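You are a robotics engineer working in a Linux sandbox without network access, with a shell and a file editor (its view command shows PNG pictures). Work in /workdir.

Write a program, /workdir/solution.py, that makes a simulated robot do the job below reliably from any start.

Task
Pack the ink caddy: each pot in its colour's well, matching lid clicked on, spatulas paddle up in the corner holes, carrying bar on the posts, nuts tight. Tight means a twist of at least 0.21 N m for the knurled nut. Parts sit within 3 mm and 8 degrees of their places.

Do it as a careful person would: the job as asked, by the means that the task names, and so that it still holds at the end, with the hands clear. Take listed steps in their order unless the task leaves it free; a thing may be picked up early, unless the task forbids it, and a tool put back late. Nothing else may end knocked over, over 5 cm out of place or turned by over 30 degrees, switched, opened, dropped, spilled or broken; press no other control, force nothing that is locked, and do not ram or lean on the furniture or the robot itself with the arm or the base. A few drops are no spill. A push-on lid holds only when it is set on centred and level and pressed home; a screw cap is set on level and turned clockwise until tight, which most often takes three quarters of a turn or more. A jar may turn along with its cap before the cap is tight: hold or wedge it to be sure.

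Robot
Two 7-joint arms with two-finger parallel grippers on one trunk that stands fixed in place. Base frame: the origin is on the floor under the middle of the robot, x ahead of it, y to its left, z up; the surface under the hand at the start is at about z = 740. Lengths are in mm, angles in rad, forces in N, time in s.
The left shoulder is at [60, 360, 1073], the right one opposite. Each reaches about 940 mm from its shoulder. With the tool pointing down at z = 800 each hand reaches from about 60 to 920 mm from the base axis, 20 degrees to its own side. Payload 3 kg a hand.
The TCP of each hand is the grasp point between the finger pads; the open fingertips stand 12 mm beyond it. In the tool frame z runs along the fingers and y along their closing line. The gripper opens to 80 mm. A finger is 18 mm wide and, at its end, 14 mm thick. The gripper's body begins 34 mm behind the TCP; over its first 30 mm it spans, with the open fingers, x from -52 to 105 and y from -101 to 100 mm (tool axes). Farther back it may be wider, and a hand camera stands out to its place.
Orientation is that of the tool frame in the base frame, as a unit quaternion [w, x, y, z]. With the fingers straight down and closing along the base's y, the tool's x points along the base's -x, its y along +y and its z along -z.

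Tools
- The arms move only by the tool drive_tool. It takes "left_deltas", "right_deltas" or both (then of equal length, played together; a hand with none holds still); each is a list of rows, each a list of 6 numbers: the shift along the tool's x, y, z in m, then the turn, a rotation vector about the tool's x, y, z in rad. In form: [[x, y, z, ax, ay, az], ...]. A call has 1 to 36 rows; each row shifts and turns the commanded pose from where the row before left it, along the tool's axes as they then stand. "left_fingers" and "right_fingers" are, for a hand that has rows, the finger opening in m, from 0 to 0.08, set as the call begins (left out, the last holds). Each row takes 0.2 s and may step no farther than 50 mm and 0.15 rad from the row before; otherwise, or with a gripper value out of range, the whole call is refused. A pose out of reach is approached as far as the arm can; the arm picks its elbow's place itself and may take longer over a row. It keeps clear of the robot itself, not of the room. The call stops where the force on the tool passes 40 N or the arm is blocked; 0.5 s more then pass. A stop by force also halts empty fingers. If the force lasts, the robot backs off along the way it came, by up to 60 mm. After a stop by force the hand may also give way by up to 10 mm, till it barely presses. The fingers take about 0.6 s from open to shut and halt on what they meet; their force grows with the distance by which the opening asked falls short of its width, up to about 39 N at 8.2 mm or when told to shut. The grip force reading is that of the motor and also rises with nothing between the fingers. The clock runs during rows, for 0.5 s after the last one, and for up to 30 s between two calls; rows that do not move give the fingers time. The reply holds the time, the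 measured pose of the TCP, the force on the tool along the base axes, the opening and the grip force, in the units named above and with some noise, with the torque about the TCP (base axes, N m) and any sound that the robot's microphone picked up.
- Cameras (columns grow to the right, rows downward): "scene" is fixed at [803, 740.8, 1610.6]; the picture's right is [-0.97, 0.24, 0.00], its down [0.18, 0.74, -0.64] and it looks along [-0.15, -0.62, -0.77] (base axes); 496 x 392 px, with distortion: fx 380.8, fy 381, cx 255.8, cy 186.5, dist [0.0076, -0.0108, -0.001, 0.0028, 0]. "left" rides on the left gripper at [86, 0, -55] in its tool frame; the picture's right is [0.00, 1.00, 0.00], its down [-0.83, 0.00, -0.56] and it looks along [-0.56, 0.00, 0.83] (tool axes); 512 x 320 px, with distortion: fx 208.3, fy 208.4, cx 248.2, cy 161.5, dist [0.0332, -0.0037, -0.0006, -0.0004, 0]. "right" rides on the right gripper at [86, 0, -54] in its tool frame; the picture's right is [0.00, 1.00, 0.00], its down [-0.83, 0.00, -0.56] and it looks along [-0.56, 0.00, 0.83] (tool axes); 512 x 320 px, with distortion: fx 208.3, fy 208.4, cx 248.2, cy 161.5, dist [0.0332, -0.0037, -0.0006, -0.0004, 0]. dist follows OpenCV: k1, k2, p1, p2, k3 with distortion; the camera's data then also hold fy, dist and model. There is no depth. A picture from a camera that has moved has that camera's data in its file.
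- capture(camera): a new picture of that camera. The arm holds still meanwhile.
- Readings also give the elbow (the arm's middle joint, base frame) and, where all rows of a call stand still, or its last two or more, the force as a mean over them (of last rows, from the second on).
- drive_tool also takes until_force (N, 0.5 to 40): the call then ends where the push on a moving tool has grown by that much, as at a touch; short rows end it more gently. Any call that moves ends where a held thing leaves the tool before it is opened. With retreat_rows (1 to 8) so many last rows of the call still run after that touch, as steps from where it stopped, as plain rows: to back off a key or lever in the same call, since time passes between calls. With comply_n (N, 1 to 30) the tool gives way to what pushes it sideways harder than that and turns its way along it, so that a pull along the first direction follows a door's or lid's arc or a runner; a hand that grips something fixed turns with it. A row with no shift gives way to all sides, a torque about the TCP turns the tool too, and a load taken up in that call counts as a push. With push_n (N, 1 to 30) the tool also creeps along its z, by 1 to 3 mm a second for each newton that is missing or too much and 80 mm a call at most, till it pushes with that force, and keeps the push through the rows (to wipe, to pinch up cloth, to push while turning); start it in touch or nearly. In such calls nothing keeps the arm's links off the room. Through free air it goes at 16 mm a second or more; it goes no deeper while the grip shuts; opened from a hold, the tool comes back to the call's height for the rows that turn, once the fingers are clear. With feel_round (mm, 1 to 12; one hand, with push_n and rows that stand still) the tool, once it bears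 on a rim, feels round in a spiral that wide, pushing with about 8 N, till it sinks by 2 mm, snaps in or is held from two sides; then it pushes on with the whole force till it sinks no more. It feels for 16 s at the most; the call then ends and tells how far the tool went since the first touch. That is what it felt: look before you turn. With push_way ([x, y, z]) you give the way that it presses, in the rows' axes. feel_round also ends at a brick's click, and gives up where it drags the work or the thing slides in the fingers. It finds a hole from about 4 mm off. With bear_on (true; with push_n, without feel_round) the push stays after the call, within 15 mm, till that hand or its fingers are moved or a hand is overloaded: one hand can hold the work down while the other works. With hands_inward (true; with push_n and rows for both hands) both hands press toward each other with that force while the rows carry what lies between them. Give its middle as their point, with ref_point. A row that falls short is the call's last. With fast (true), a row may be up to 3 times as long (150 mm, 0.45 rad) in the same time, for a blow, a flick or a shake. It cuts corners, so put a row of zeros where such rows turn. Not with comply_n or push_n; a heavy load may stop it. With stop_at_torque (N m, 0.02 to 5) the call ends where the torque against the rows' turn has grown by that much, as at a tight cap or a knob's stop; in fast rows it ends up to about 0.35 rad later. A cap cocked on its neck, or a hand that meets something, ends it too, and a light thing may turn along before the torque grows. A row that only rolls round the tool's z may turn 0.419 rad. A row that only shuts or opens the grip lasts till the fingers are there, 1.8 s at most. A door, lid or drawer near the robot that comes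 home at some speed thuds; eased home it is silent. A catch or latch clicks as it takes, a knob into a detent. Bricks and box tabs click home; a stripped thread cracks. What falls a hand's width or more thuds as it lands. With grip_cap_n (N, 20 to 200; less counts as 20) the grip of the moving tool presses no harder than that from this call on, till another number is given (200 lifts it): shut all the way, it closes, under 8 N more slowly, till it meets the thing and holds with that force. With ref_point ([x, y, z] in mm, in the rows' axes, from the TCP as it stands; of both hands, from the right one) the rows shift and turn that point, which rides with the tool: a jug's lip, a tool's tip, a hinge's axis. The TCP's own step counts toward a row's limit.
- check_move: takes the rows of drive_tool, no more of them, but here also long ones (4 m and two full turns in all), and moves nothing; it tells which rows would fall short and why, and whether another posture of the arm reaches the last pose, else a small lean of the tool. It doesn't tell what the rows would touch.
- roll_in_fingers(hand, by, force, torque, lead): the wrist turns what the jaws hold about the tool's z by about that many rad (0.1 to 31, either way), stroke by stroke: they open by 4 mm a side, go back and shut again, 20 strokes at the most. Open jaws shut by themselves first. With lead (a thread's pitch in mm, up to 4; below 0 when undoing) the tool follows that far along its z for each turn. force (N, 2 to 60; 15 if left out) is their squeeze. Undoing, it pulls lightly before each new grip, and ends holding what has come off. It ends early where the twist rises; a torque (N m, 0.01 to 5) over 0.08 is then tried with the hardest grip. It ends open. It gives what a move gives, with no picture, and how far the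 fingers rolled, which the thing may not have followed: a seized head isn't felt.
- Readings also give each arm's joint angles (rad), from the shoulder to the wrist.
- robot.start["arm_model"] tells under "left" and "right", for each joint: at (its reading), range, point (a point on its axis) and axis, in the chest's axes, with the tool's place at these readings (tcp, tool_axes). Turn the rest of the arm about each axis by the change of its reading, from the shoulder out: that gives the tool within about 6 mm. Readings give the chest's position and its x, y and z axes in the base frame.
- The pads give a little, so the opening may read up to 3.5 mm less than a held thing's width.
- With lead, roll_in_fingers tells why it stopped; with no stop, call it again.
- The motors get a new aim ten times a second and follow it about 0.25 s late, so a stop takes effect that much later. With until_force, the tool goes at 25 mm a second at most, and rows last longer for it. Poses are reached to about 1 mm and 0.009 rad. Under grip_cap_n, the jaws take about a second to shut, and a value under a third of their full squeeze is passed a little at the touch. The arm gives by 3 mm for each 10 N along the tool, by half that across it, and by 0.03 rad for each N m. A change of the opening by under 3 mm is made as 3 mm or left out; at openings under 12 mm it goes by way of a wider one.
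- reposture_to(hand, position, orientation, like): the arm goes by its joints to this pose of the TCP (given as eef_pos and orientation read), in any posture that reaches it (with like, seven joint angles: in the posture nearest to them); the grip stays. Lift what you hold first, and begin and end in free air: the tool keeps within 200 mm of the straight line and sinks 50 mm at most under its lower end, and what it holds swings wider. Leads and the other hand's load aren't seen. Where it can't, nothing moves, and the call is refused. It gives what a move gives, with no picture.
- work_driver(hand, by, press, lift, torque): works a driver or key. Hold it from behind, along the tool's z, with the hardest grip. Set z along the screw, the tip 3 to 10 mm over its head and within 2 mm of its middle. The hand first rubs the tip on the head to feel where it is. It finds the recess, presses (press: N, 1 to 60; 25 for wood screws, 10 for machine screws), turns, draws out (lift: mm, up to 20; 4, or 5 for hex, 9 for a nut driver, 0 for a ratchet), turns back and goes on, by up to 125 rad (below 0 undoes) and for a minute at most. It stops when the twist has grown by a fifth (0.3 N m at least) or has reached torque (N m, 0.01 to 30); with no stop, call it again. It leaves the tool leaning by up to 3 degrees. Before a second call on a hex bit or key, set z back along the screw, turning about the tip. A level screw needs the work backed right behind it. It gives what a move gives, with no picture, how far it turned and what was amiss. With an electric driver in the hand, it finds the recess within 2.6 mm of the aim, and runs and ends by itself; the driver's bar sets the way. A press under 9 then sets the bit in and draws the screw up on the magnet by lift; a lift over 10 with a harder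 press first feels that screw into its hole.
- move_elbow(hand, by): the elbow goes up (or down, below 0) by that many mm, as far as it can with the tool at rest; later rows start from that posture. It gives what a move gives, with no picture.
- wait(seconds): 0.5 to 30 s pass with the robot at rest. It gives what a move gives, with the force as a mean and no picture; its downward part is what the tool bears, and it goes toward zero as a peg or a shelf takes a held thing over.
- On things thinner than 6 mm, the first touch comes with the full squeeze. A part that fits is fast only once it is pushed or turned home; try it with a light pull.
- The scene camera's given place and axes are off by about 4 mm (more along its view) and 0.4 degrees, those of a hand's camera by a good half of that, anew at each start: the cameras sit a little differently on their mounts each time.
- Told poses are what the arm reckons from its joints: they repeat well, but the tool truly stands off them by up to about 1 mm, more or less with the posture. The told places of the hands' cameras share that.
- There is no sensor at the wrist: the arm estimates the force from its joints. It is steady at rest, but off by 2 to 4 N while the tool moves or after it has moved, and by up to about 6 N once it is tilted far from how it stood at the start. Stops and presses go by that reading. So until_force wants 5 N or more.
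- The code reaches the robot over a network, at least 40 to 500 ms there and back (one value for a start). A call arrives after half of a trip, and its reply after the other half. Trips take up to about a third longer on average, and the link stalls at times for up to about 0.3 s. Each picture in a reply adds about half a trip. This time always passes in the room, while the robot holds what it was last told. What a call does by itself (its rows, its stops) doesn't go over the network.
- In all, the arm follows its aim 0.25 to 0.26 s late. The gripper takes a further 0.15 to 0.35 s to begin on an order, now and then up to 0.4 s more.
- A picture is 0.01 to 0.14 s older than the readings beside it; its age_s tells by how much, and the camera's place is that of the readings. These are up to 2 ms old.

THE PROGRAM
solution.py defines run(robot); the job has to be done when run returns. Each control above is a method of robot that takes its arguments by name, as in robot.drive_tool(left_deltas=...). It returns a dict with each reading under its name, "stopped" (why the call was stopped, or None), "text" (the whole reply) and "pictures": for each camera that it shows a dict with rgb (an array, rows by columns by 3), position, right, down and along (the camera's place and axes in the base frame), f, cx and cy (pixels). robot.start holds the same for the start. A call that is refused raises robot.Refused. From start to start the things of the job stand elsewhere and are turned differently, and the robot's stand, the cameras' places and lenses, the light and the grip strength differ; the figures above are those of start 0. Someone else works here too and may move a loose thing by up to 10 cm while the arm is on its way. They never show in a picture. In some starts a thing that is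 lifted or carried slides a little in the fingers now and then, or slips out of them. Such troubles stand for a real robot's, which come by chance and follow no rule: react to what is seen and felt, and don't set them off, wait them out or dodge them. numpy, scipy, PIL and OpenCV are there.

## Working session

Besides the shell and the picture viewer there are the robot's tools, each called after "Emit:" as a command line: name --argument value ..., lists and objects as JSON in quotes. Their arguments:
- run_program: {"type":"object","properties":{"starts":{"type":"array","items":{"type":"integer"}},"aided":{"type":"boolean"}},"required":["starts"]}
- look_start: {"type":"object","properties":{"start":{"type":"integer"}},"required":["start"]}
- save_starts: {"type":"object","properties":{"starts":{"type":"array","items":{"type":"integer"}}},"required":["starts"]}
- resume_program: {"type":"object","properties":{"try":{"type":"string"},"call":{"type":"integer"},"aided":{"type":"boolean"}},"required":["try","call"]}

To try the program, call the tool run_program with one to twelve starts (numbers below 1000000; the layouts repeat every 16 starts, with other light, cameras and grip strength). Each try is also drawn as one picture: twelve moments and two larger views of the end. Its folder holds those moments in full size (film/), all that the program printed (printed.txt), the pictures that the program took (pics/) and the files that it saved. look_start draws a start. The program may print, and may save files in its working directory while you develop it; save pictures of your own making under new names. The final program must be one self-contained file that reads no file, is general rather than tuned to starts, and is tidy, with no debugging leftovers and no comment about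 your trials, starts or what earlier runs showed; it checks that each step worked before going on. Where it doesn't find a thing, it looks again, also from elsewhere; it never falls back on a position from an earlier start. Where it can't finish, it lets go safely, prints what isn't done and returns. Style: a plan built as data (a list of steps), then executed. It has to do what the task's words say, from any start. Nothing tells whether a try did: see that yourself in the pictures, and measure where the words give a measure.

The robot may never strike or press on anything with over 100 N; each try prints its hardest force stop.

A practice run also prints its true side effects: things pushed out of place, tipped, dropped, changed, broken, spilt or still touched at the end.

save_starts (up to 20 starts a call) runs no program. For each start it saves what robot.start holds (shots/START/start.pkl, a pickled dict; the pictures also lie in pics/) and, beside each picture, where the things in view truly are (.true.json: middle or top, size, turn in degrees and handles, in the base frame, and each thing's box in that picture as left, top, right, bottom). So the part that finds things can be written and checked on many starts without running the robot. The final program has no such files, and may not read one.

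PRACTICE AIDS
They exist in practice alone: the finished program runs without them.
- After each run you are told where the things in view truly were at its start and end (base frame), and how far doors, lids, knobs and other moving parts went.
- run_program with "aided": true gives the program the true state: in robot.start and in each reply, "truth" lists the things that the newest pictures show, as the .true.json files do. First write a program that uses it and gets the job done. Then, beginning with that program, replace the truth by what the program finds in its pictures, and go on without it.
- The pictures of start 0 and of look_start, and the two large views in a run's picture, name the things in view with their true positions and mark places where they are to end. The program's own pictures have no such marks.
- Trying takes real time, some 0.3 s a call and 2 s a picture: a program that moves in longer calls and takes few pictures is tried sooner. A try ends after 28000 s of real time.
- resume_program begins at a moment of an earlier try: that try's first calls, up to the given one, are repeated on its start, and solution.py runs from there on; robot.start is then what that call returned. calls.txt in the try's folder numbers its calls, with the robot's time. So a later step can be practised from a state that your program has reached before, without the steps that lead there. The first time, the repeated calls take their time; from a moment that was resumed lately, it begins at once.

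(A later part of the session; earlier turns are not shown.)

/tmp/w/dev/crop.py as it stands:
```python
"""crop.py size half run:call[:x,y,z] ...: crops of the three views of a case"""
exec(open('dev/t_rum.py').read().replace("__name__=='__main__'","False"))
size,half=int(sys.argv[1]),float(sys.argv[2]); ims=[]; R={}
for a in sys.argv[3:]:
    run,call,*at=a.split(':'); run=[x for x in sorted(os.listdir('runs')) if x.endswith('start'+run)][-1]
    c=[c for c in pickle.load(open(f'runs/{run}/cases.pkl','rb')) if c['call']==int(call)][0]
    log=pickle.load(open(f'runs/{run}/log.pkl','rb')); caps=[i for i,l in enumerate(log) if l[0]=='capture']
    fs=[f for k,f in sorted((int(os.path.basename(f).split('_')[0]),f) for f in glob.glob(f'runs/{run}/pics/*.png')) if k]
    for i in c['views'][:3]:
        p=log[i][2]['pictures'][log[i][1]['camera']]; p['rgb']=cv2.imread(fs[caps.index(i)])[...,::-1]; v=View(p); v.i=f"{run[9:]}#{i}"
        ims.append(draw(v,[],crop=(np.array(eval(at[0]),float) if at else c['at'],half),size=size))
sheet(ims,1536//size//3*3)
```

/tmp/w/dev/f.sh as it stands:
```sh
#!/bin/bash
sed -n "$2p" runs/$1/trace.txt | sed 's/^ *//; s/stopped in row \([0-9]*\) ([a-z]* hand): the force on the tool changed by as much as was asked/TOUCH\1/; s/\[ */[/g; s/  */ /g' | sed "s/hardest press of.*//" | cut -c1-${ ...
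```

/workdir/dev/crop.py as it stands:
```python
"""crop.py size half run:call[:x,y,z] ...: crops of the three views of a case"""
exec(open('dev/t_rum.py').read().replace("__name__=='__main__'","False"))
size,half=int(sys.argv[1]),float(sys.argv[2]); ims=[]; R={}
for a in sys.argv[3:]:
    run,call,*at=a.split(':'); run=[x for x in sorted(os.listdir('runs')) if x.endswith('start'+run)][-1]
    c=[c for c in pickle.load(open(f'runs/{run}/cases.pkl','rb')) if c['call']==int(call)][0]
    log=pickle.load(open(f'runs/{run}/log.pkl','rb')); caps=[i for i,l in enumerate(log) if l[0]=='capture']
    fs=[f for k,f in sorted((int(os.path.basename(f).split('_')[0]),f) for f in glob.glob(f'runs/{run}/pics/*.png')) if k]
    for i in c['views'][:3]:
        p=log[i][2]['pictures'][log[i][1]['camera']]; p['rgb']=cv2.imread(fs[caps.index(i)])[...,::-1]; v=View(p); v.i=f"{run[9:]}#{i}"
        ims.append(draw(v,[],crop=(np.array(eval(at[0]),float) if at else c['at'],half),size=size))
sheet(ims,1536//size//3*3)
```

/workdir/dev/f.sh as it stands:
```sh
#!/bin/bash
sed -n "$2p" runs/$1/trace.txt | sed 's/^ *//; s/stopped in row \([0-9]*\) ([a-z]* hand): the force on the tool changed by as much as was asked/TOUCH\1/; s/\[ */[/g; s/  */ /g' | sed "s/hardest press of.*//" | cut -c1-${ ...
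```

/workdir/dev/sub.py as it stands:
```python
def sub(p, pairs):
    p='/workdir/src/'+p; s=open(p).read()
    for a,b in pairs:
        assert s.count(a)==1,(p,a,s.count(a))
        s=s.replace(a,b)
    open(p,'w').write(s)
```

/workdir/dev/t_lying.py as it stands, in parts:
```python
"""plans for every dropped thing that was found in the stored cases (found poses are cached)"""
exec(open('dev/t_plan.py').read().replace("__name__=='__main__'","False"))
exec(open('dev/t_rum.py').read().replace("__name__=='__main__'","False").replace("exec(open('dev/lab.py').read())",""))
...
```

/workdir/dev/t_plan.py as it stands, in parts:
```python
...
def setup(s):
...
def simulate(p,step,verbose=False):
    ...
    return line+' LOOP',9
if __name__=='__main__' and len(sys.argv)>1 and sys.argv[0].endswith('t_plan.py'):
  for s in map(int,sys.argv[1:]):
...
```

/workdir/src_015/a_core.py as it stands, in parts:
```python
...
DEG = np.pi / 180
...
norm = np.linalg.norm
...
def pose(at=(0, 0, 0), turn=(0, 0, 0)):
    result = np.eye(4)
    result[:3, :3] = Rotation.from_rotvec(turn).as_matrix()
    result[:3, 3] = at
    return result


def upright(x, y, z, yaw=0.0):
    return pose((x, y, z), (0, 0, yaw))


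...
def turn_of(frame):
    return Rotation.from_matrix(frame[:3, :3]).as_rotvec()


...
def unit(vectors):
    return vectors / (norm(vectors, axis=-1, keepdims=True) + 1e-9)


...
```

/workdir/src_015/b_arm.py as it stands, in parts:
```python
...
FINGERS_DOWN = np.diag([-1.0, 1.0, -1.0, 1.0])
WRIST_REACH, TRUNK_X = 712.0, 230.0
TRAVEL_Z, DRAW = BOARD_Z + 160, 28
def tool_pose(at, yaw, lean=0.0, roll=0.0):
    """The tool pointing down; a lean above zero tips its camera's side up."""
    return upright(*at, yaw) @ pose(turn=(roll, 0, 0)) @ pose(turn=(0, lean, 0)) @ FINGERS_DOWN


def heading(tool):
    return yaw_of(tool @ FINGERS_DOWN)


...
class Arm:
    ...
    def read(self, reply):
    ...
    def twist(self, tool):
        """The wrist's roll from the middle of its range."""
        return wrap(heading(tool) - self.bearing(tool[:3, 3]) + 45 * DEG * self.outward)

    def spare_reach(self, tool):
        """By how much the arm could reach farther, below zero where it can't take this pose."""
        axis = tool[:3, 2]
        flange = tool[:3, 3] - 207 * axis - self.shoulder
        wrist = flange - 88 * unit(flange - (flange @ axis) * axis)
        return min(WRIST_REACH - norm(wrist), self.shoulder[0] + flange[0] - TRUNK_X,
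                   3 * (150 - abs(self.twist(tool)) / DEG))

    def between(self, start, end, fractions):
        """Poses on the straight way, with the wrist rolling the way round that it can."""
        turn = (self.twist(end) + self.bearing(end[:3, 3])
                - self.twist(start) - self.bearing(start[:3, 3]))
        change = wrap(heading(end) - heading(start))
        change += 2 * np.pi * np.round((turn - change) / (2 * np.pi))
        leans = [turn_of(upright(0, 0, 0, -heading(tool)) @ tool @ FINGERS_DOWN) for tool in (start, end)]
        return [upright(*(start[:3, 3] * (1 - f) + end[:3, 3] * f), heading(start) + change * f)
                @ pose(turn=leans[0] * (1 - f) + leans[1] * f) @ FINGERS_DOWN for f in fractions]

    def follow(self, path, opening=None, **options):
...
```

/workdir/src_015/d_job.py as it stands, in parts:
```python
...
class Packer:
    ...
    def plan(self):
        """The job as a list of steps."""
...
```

```bash
cd /workdir; dev/f.sh 016_start144 772,792 300 | grep -v "capture\|caddy True"; echo; dev/f.sh 016_start146 706,730 300 | grep -v "capture\|caddy True"
```

```text
pin_down
#451 t943 r n8 [761.3 -199.1 912.4 y107.6 t8.7] F[-0.2, -0.1, -0.5] o80.0 fingers=0.08 
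#453 t947 r n14 [761.4 -200.5 912.2 y12.7 t0.4] F[-0.3, 0.5, -0.5] o80.0 fingers=0.08 
#455 t951 r n13 [761.9 -199.8 912.1 y-76.7 t8.5] F[-0.4, 0.5, -0.7] o80.0 fingers=0.08 
pinned spatula [767.6 -254.0 757.5 y59.9 t90.3] 0.59/t90 0.59/t90 0.29/t86 0.08/t89 0.12/t87
hunted []
#457 t956 r n23 [767.1 -197.1 911.6 y6.9 t21.3] F[-1.2, 0.3, 0.0] o38.3 fingers=0.038 right hand out of reach, approached as far as the arm can: row 13 (row 13: the arm is stretched; short by 2.0 mm and 0.105 rad)
#458 t957 r n11 [766.5 -197.6 911.6 y7.8 t21.4] F[-1.3, 0.1, -0.2] o38.3 right hand out of reach, approached as far as the arm can: row 1 (row 1: the arm is stretched; short by 1.0 mm and 0.052 rad)
#459 t958 r n11 [763.6 -197.8 911.3 y10.1 t21.8] F[-1.1, 0.4, 0.1] o38.3 right hand out of reach, approached as far as the arm can: row 2 (row 2: the arm is stretched; short by 2.0 mm and 0.122 rad)
!! TROUBLE the right arm does not reach its pose
recover
#460 t959 r n1 [763.6 -197.8 911.4 y10.1 t21.8] F[-1.0, 0.4, 0.0] o38.3 
#461 t960 r n1 [763.6 -197.8 911.3 y10.1 t21.8] F[-1.1, 0.4, 0.0] o43.2 fingers=0.0433 
#462 t964 r n13 [399.6 -560.8 1049.8 y-30.1 t0.1] F[-1.0, 0.2, 0.3] o43.2 
#463 t968 l n13 [737.6 118.2 974.3 y-19.5 t1.6] F[1.4, -0.4, 1.4] o79.8 fingers=0.08 
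== seat spatula [767.6 -254.0 757.5 y59.9 t90.3]

#403 t820 r n5 [762.7 -19.2 911.3 y-35.3 t23.6] F[1.5, -0.8, 1.5] o74.6 fingers=0.075 
#404 t823 r n6 [763.2 -19.1 869.9 y-35.4 t24.4] F[1.0, 0.5, -0.3] o74.6 force=12 
measure blue lid [775.7 -8.8 796.6 y164.4 t56.8] d[0.9 -0.7 0.7] s0.59 n37
hunt []
hunted []
#406 t828 r n8 [771.0 -8.6 912.2 y-15.6 t28.3] F[-0.1, -0.5, 0.6] o74.6 fingers=0.075 
#407 t830 r n5 [770.5 -8.1 873.4 y-15.8 t28.9] F[-1.2, -0.5, 0.9] o74.6 force=12 
measure blue lid [776.2 -8.9 796.9 y162.6 t59.4] d[0.5 -0.1 0.3] s0.74 n31
pick blue lid right cost 170.2 (0, 0, 6.5) (180, 28, 0) [770.9 -7.2 808.2 y-17.4 t31.4]
#409 t831 r n1 [771.1 -8.7 857.8 y-17.2 t31.7] F[0.6, -0.2, 0.8] o62.7 fingers=0.063 
#410 t835 r n15 [770.9 -8.5 807.8 y-17.7 t31.1] F[1.2, -1.0, -0.3] o62.7 force=7 
#411 t837 r n1 [771.0 -8.7 807.8 y-17.7 t31.1] F[1.2, -1.1, -0.3] o53.0 n=60 fingers=0 
set_down [0.0 0.0 42.5 y0.0 t0.0]
#412 t838 r n3 [771.1 -8.7 856.0 y-17.8 t31.1] F[-0.6, -0.3, 0.5] o53.0 
#413 t842 r n25 [781.0 -12.0 847.3 y64.9 t2.2] F[0.6, 0.5, -0.9] o53.0 right hand out of reach, approached as far as the arm can: row 15 (row 15: the arm is stretched; short by 3.0 mm and 0.105 rad)
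#414 t843 r n11 [780.2 -12.6 846.5 y67.5 t3.2] F[0.8, 0.9, -1.8] o53.0 force=12 right hand out of reach, approached as far as the arm can: row 2 (row 2: the arm is stretched; short by 2.0 mm and 0.105 rad)
#415 t845 r n10 [778.5 -13.5 846.8 y70.0 t4.1] F[0.4, 0.1, -1.6] o53.0 right hand out of reach, approached as far as the arm can: row 2 (row 2: the arm is stretched; short by 2.0 mm and 0.105 rad)
#416 t846 r n10 [776.2 -14.4 845.5 y73.0 t5.1] F[0.4, -0.3, 0.0] o53.0 right hand out of reach, approached as far as the arm can: row 2 (row 2: the arm is stretched; short by 3.0 mm and 0.087 rad)
!! TROUBLE the right arm does not reach its pose
recover
#417 t847 r n1 [776.1 -14.4 845.6 y73.0 t5.3] F[0.3, -0.5, -0.2] o53.0 
set_down [636.2 -164.0 752.0 y0.0 t0.0]
#418 t849 r n1 [776.4 -14.6 848.4 y73.0 t5.3] F[1.6, -0.7, -0.4] o53.0 
```

```bash
cd /workdir; cat dev/lab.py | head -60; cat dev/sub.py; cat > /tmp/t1.py <<'E'
exec(open('dev/t_plan.py').read().replace("__name__=='__main__'","False"))
for s in map(int,sys.argv[1:]):
    p=setup(s); t0=time.time(); out=[simulate(p,step)[0] for step in p.plan()[1:18]]
    print(s,round(time.time()-t0),p.bench.caddy.pose[:2,3],out[-1],flush=True)
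E
python3 /tmp/t1.py 0 1 2 & python3 /tmp/t1.py 3 4 5; wait
```

```text
import time,pickle,json,glob,sys,os
for _f in sorted(glob.glob('src/[a-z]_*.py')): exec(compile(open(_f).read(),_f,'exec'))
np.set_printoptions(precision=2,suppress=True,linewidth=220)
def truth(s):
    d={}
    for f in sorted(glob.glob(f'shots/{s%16}/pics/*.true.json')):
        for t in json.load(open(f))['things']: d[(t['name'],tuple(t['centre']))]=t
    return list(d.values())
def true_caddy(s):
    b=[t for t in truth(s) if 'bar' in t['name']][0]['centre']; return upright(b[0]-132,b[1],BOARD_Z)
class Stub:
    def __init__(s,start): s.start=start
    def capture(s,camera): return s.next
def load_views(run):
    log=pickle.load(open(f'runs/{run}/log.pkl','rb')); st=Stub(log[0][2]); arms={h:Arm(st,h) for h in('left','right')}; out=[]
    for i,(n,kw,r) in enumerate(log):
        if n=='capture' and kw['camera']!='scene':
            st.next=r; a=arms[kw['camera']]; v=a.look(); v.side=a.side; v.i=i; v.tool=a.tool; v.opening=a.opening; out.append(v)
        elif n not in('capture','check_move'):
            for a in arms.values(): a.read(r)
    return log,arms,out
def draw(view,items,scale=3,crop=None,others=(),size=None):
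    """items: (shape,pose)"""
    im=view.rgb[...,::-1].astype(np.uint8)
    if crop is not None:
        c=view.pixels(np.array(crop[0],float)); h=crop[1]*view.focal[0]/max(30,((crop[0]-view.eye)@view.camera[:3,2])); scale=(size or 300)/(2*h); o=c-h; W=H=size or 300
    else: o=np.zeros(2); H,W=[int(x*scale) for x in im.shape[:2]]
    M=np.array([[scale,0,-o[0]*scale],[0,scale,-o[1]*scale]]); im=cv2.warpAffine(im,M,(W,H),flags=cv2.INTER_CUBIC)
    for sh,fr in items:
        P,T=view.outline(sh,fr,others)
        if len(P):
            for u in (view.pixels(P)-o)*scale: cv2.circle(im,(int(u[0]*16),int(u[1]*16)),14,(255,255,0),-1,cv2.LINE_AA,4)
    cv2.putText(im,str(getattr(view,'i','')),(3,13),0,0.45,(0,255,255),1)
    return im
def sheet(ims,cols,name='view/a.png'):
    ims=list(ims)
    while len(ims)%cols: ims.append(np.zeros_like(ims[0]))
    cv2.imwrite(name,np.vstack([np.hstack(ims[i:i+cols]) for i in range(0,len(ims),cols)]))
def old_views(run):
    log=pickle.load(open(f'runs/{run}/log.pkl','rb')); st=Stub(pickle.load(open('shots/6/start.pkl','rb'))); arms={h:Arm(st,h) for h in('left','right')}; he=pickle.load(open('dev/he.pkl','rb')); out={}
    for h,d in (('left',he[:6]),('right',he[6:])): arms[h].mount=pose(d[:3],d[3:]/1000)
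    for i,l in enumerate(log):
        if l['cam']=='scene': continue
        a=arms[l['cam']]; a.read(l); st.next=l; v=a.look(); v.side=a.side; v.i=i; v.tool=a.tool; v.opening=a.opening; v.tag=l['tag']; out[i]=v
    return out
def survey_views(s):
    log,arms,views=load_views(f'008_start{s}')
    for v,(i,h,m) in zip(views,pickle.load(open('dev/mounts.pkl','rb'))[s]): v.set_mount(m)
    return views
def pic(run,i,cam):
    f=f'runs/{run}/pics/{i:03d}_{cam}'; d=json.load(open(f+'.json')); d['rgb']=cv2.imread(f+'.png')[...,::-1]; return d
def raw_views(run,s):
    """views from the pics folder alone, with mounts calibrated anew"""
    start=pickle.load(open(f'shots/{s%16}/start.pkl','rb')); st=Stub(start); arms={h:Arm(st,h) for h in('left','right')}
    fs=sorted((int(os.path.basename(f).split('_')[0]),f.split('_')[-1][:-4]) for f in glob.glob(f'runs/{run}/pics/*.png') if 'scene' not in f)
    fs=[f for f in fs if f[0]]
    def get(i,opening=80):
        h=dict(fs)[i]; a=arms[h]; a.opening=opening; st.next={'pictures':{h:pic(run,i,h)}}; v=a.look(); v.i=i; v.side=h; v.tool=a.tool; return v
    cad={}
    for h,a in arms.items():
def sub(p, pairs):
    p='/workdir/src/'+p; s=open(p).read()
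    for a,b in pairs:
        assert s.count(a)==1,(p,a,s.count(a))
        s=s.replace(a,b)
    open(p,'w').write(s)
3 8 [651. 110.] carc l18(-62(-8, -14) y-89 l16 z774>y-89 l16 z858)
0 10 [751. 110.] carc l66(-140(-32, 14) y-94 l35 z776>y-94 l35 z860)
4 10 [751. 110.] carc l66(-140(-32, 14) y-94 l35 z776>y-94 l35 z860)
1 9 [701. 110.] carc l61(-140(-32, 9) y-93 l33 z774>y-93 l33 z858)
5 8 [651. 110.] carc l18(-62(-8, -14) y-89 l16 z774>y-89 l16 z858)
2 10 [751.  60.] carc l67(-140(-32, 14) y-94 l35 z776>y-94 l35 z860)
```

```bash
cd /workdir; grep -n "rummage\|pinned" runs/016_start144/trace.txt | awk -F: '$1>1005 && $1<1200' | cut -c1-140 | head -30; grep -n "rummage\|pinned" runs/016_start152/trace.txt | awk -F: '$1>1735' | cut -c1-140 | head -8; python3 dev/crop.py 380 130 144:595 152:1054
```

```text
1022:  rummage spatula #595 at [813.2 247.4] mid [856.8 257.4 760.1] t93 0.50 0.46 0.39 | other 0.35
1030:  pinned spatula None 0.44/t89 0.40/t86 0.32/t103 0.21/t116 0.28/t97
1038:  rummage spatula #607 at [740.9 351. ] mid [855.2 257.3 763.3] t95 0.42 0.35 0.33 | other 0.26
1046:  pinned spatula None 0.41/t92 0.34/t102 0.31/t92 0.39/t92 0.28/t92 0.23/t89
1055:  rummage spatula #619 at [740.5 111. ] mid [672.9  75.2 778.7] t93 0.50 0.48 0.44 | other 0.48
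1063:  pinned spatula None 0.44/t90
1070:  rummage spatula #631 at [960.9 350.5] mid [857.1 257.7 761.7] t94 0.40 0.34 0.31 | other 0.29
1078:  pinned spatula None 0.41/t93 0.34/t104 0.25/t81 0.29/t90
1085:  rummage spatula #643 at [960.5 110.5] mid [861.3 189.9 756.1] t88 0.28 0.26 0.25 | other 0.26
1092:  rummage spatula #649 at [520.9 351.4] mid [569.4 288.8 751.1] t88 0.35 0.35 0.35 | other 0.35
1102:  rummage spatula #655 at [520.5 111.4] mid [497.4  19.2 745.2] t93 0.36 0.36 0.33 | other 0.29
1110:  rummage spatula #661 at [741.4 591. ] mid [837.9 566.3 749. ] t92 0.39 0.33 0.32 | other 0.32
1118:  pinned spatula None 0.27/t90 0.30/t85 0.30/t85 0.25/t95
1125:  rummage spatula #673 at [961.4 590.5] mid [837.7 565.7 757.5] t89 0.34 0.33 0.32 | other 0.32
1134:  rummage spatula #680 at [ 740. -129.] mid [728.8 -45.7 757.1] t90 0.30 0.27 0.26 | other 0.27
1141:  rummage spatula #686 at [ 960.  -129.5] mid [ 912.3 -132.3  749.9] t96 0.43 0.40 0.38 | other 0.40
1149:  pinned spatula None 0.37/t95 0.36/t95 0.27/t79 0.23/t80 0.21/t80
1158:  rummage spatula #699 at [521.4 591.4] mid [567.  503.8 746.3] t89 0.37 0.36 0.35 | other 0.30
1166:  rummage spatula #705 at [ 520.  -128.6] mid [503.4 -13.3 749.1] t90 0.30 0.30 0.26 | other 0.30
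1174:  rummage spatula #712 at [ 739.5 -369. ] mid [ 838.8 -344.4  749.5] t87 0.34 0.33 0.32 | other 0.33
1181:  rummage spatula #718 at [ 959.5 -369.5] mid [1087.1 -500.2  750. ] t91 0.28 0.27 0.27 | other 0.27
1188:  rummage spatula #724 at [ 519.5 -368.6] mid [ 568.2 -265.2  750.6] t94 0.36 0.34 0.34 | other 0.34
1753:  rummage nut #1054 at [480.3 221.6] mid [573.1 144.2 787.5] t84 0.39 0.38 0.38 | other 0.38
1761:  pinned nut None 0.32/t87
1768:  rummage nut #1066 at [421.6 300.9] mid [466.7 185.8 749.8] t26 0.45 0.39 0.36 | other 0.36
1776:  pinned nut None 0.38/t27 0.34/t19 0.32/t18 0.24/t6
1788:  rummage nut #1081 at [421.3  60.9] mid [483.4 -60.8 762. ] t3 0.73 0.41 0.37 | other 0.41
1796:  pinned nut None -0.27/t3 0.29/t172
1803:  rummage nut #1093 at [641.6 300.7] mid [772.2 170.  770.2] t57 0.35 0.31 0.30 | other 0.31
1811:  rummage nut #1099 at [641.3  60.7] mid [579.7 132.3 786.2] t83 0.41 0.39 0.37 | other 0.39
```

View /workdir/view/a.png

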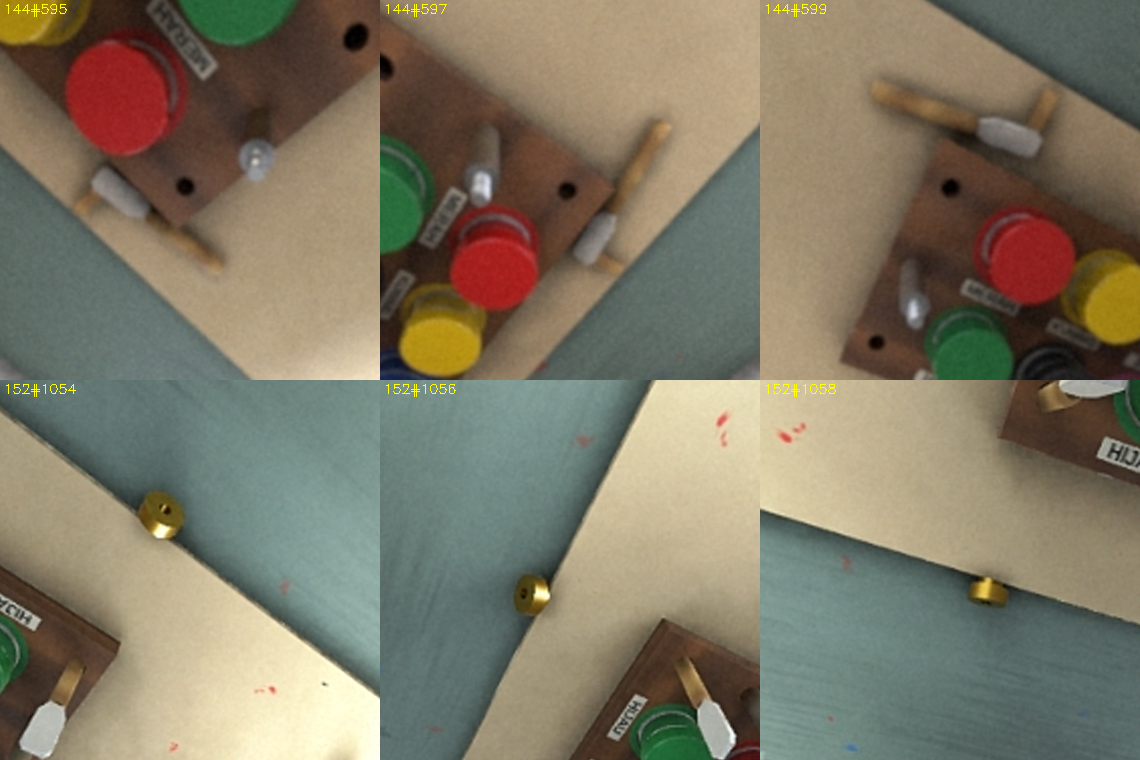

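```bash
cd /workdir; cat dev/t_rum2.py; sed -n 60,90p dev/lab.py; python3 - <<'E'
exec(open('/workdir/dev/sub.py').read())
sub('b_arm.py',[
('''        leans = [turn_of(upright(0, 0, 0, -heading(tool)) @ tool @ FINGERS_DOWN) for tool in (start, end)]
        return [upright(*(start[:3, 3] * (1 - f) + end[:3, 3] * f), heading(start) + change * f)
                @ pose(turn=leans[0] * (1 - f) + leans[1] * f) @ FINGERS_DOWN for f in fractions]
''','''        leans = [turn_of(tool @ FINGERS_DOWN @ upright(0, 0, 0, -heading(tool))) for tool in (start, end)]
        return [pose(start[:3, 3] * (1 - f) + end[:3, 3] * f, leans[0] * (1 - f) + leans[1] * f)
                @ tool_pose((0, 0, 0), heading(start) + change * f) for f in fractions]
'''),
('WRIST_REACH, TRUNK_X = 712.0, 230.0','''UPPER_ARM, FOREARM = 327.0, 393.0
WRIST_NEAR, WRIST_FAR, TRUNK_X = 235.0, 712.0, 230.0'''),
('''        return min(WRIST_REACH - norm(wrist), self.shoulder[0] + flange[0] - TRUNK_X,
                   3 * (150 - abs(self.twist(tool)) / DEG))
''','''        span = norm(wrist)
        fold = np.arccos(min((span ** 2 + FOREARM ** 2 - UPPER_ARM ** 2) / (2 * span * FOREARM), 1))
        bend = np.arctan2(-axis[2], axis[:2] @ unit(wrist[:2])) + np.arcsin(wrist[2] / span) - fold
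        return min(WRIST_FAR - span, span - WRIST_NEAR, self.shoulder[0] + flange[0] - TRUNK_X,
                   3 * (150 - abs(self.twist(tool)) / DEG), 3 * (16 + bend / DEG))
'''),
])
E
```

```text
"""t_rum2.py RUN...: new search against what the traces recorded, for the cases near the thing's true place"""
exec(open('dev/t_rum.py').read().replace("__name__=='__main__'","False"))
import re
for run in sys.argv[1:]:
    r=Run(run); L=open(f'runs/{run}/trace.txt').read().split('\n'); cases={c['call']:c for c in pickle.load(open(f'runs/{run}/cases.pkl','rb'))}
    seen=0
    for i,l in enumerate(L):
        if l.startswith('  hunt ['): seen=0
        m=re.match(r'  rummage (.*) #(\d+) at .* mid \[(.*)\] t(\d+) (\S+)',l)
        if not m: continue
        seen+=1
        if seen>1: continue
        name,call,mid,old=m[1],int(m[2]),np.array(m[3].split(),float),float(m[5])
        try: b,views=load(r,cases[call]); t=[t for t in b.missing() if str(t)==name][0]
        except Exception as e: continue
        t.haunts=t.haunts if isinstance(t.haunts,list) else []
        fits=b.rummage(t,views,cases[call]['at']); mm=middle_of(t.shape,fits[0].pose)
        print(run[9:],call,name,f"old {old:.2f} t{m[4]} new {fits[0].support:.2f} t{tilt_of(fits[0].pose)/DEG:.0f} d{norm(mm-mid):.0f}", 'DIFF' if abs(old-fits[0].support)>0.05 or norm(mm-mid)>10 else '',flush=True)
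    for h,a in arms.items():
        a.mount,cad[h]=calibrate([get(i) for i,c in [f for f in fs if f[1]==h][:4]],true_caddy(s))
    return get,fs,cad
class Run:
    """a logged run: r.view(call) gives the calibrated View of that capture"""
    def __init__(s,run):
        s.run=run; s.log=pickle.load(open(f'runs/{run}/log.pkl','rb')); s.n=int(run.split('start')[1])
        fs=sorted((int(os.path.basename(f).split('_')[0]),f) for f in glob.glob(f'runs/{run}/pics/*.png'))
        caps=[i for i,l in enumerate(s.log) if l[0]=='capture']; s.files=dict(zip(caps,[f for k,f in fs if k]))
        for c,p in s.log[0][2]['pictures'].items(): p['rgb']=cv2.imread(f'runs/{run}/pics/000_{c}.png')[...,::-1]
        s.stub=Stub(s.log[0][2]); s.arms={h:Arm(s.stub,h) for h in('left','right')}; s.caddy={}
        for h,a in s.arms.items():
            try: a.mount,s.caddy[h]=calibrate([s.view(i) for i in caps if s.log[i][1]['camera']==h and i<40][:4],true_caddy(s.n))
            except Trouble: pass
    def reply(s,i):
        n,kw,r=s.log[i]
        if n=='capture': r['pictures'][kw['camera']]['rgb']=cv2.imread(s.files[i])[...,::-1]
        return r
    def view(s,i):
        h=s.log[i][1]['camera']; a=s.arms[h]; j=max(k for k in range(i) if s.log[k][0] not in('capture','check_move')); a.read(s.log[j][2])
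        s.stub.next=s.reply(i); v=a.look(); v.i=i; v.side=h; v.tool=a.tool; v.opening=a.opening; return v
```

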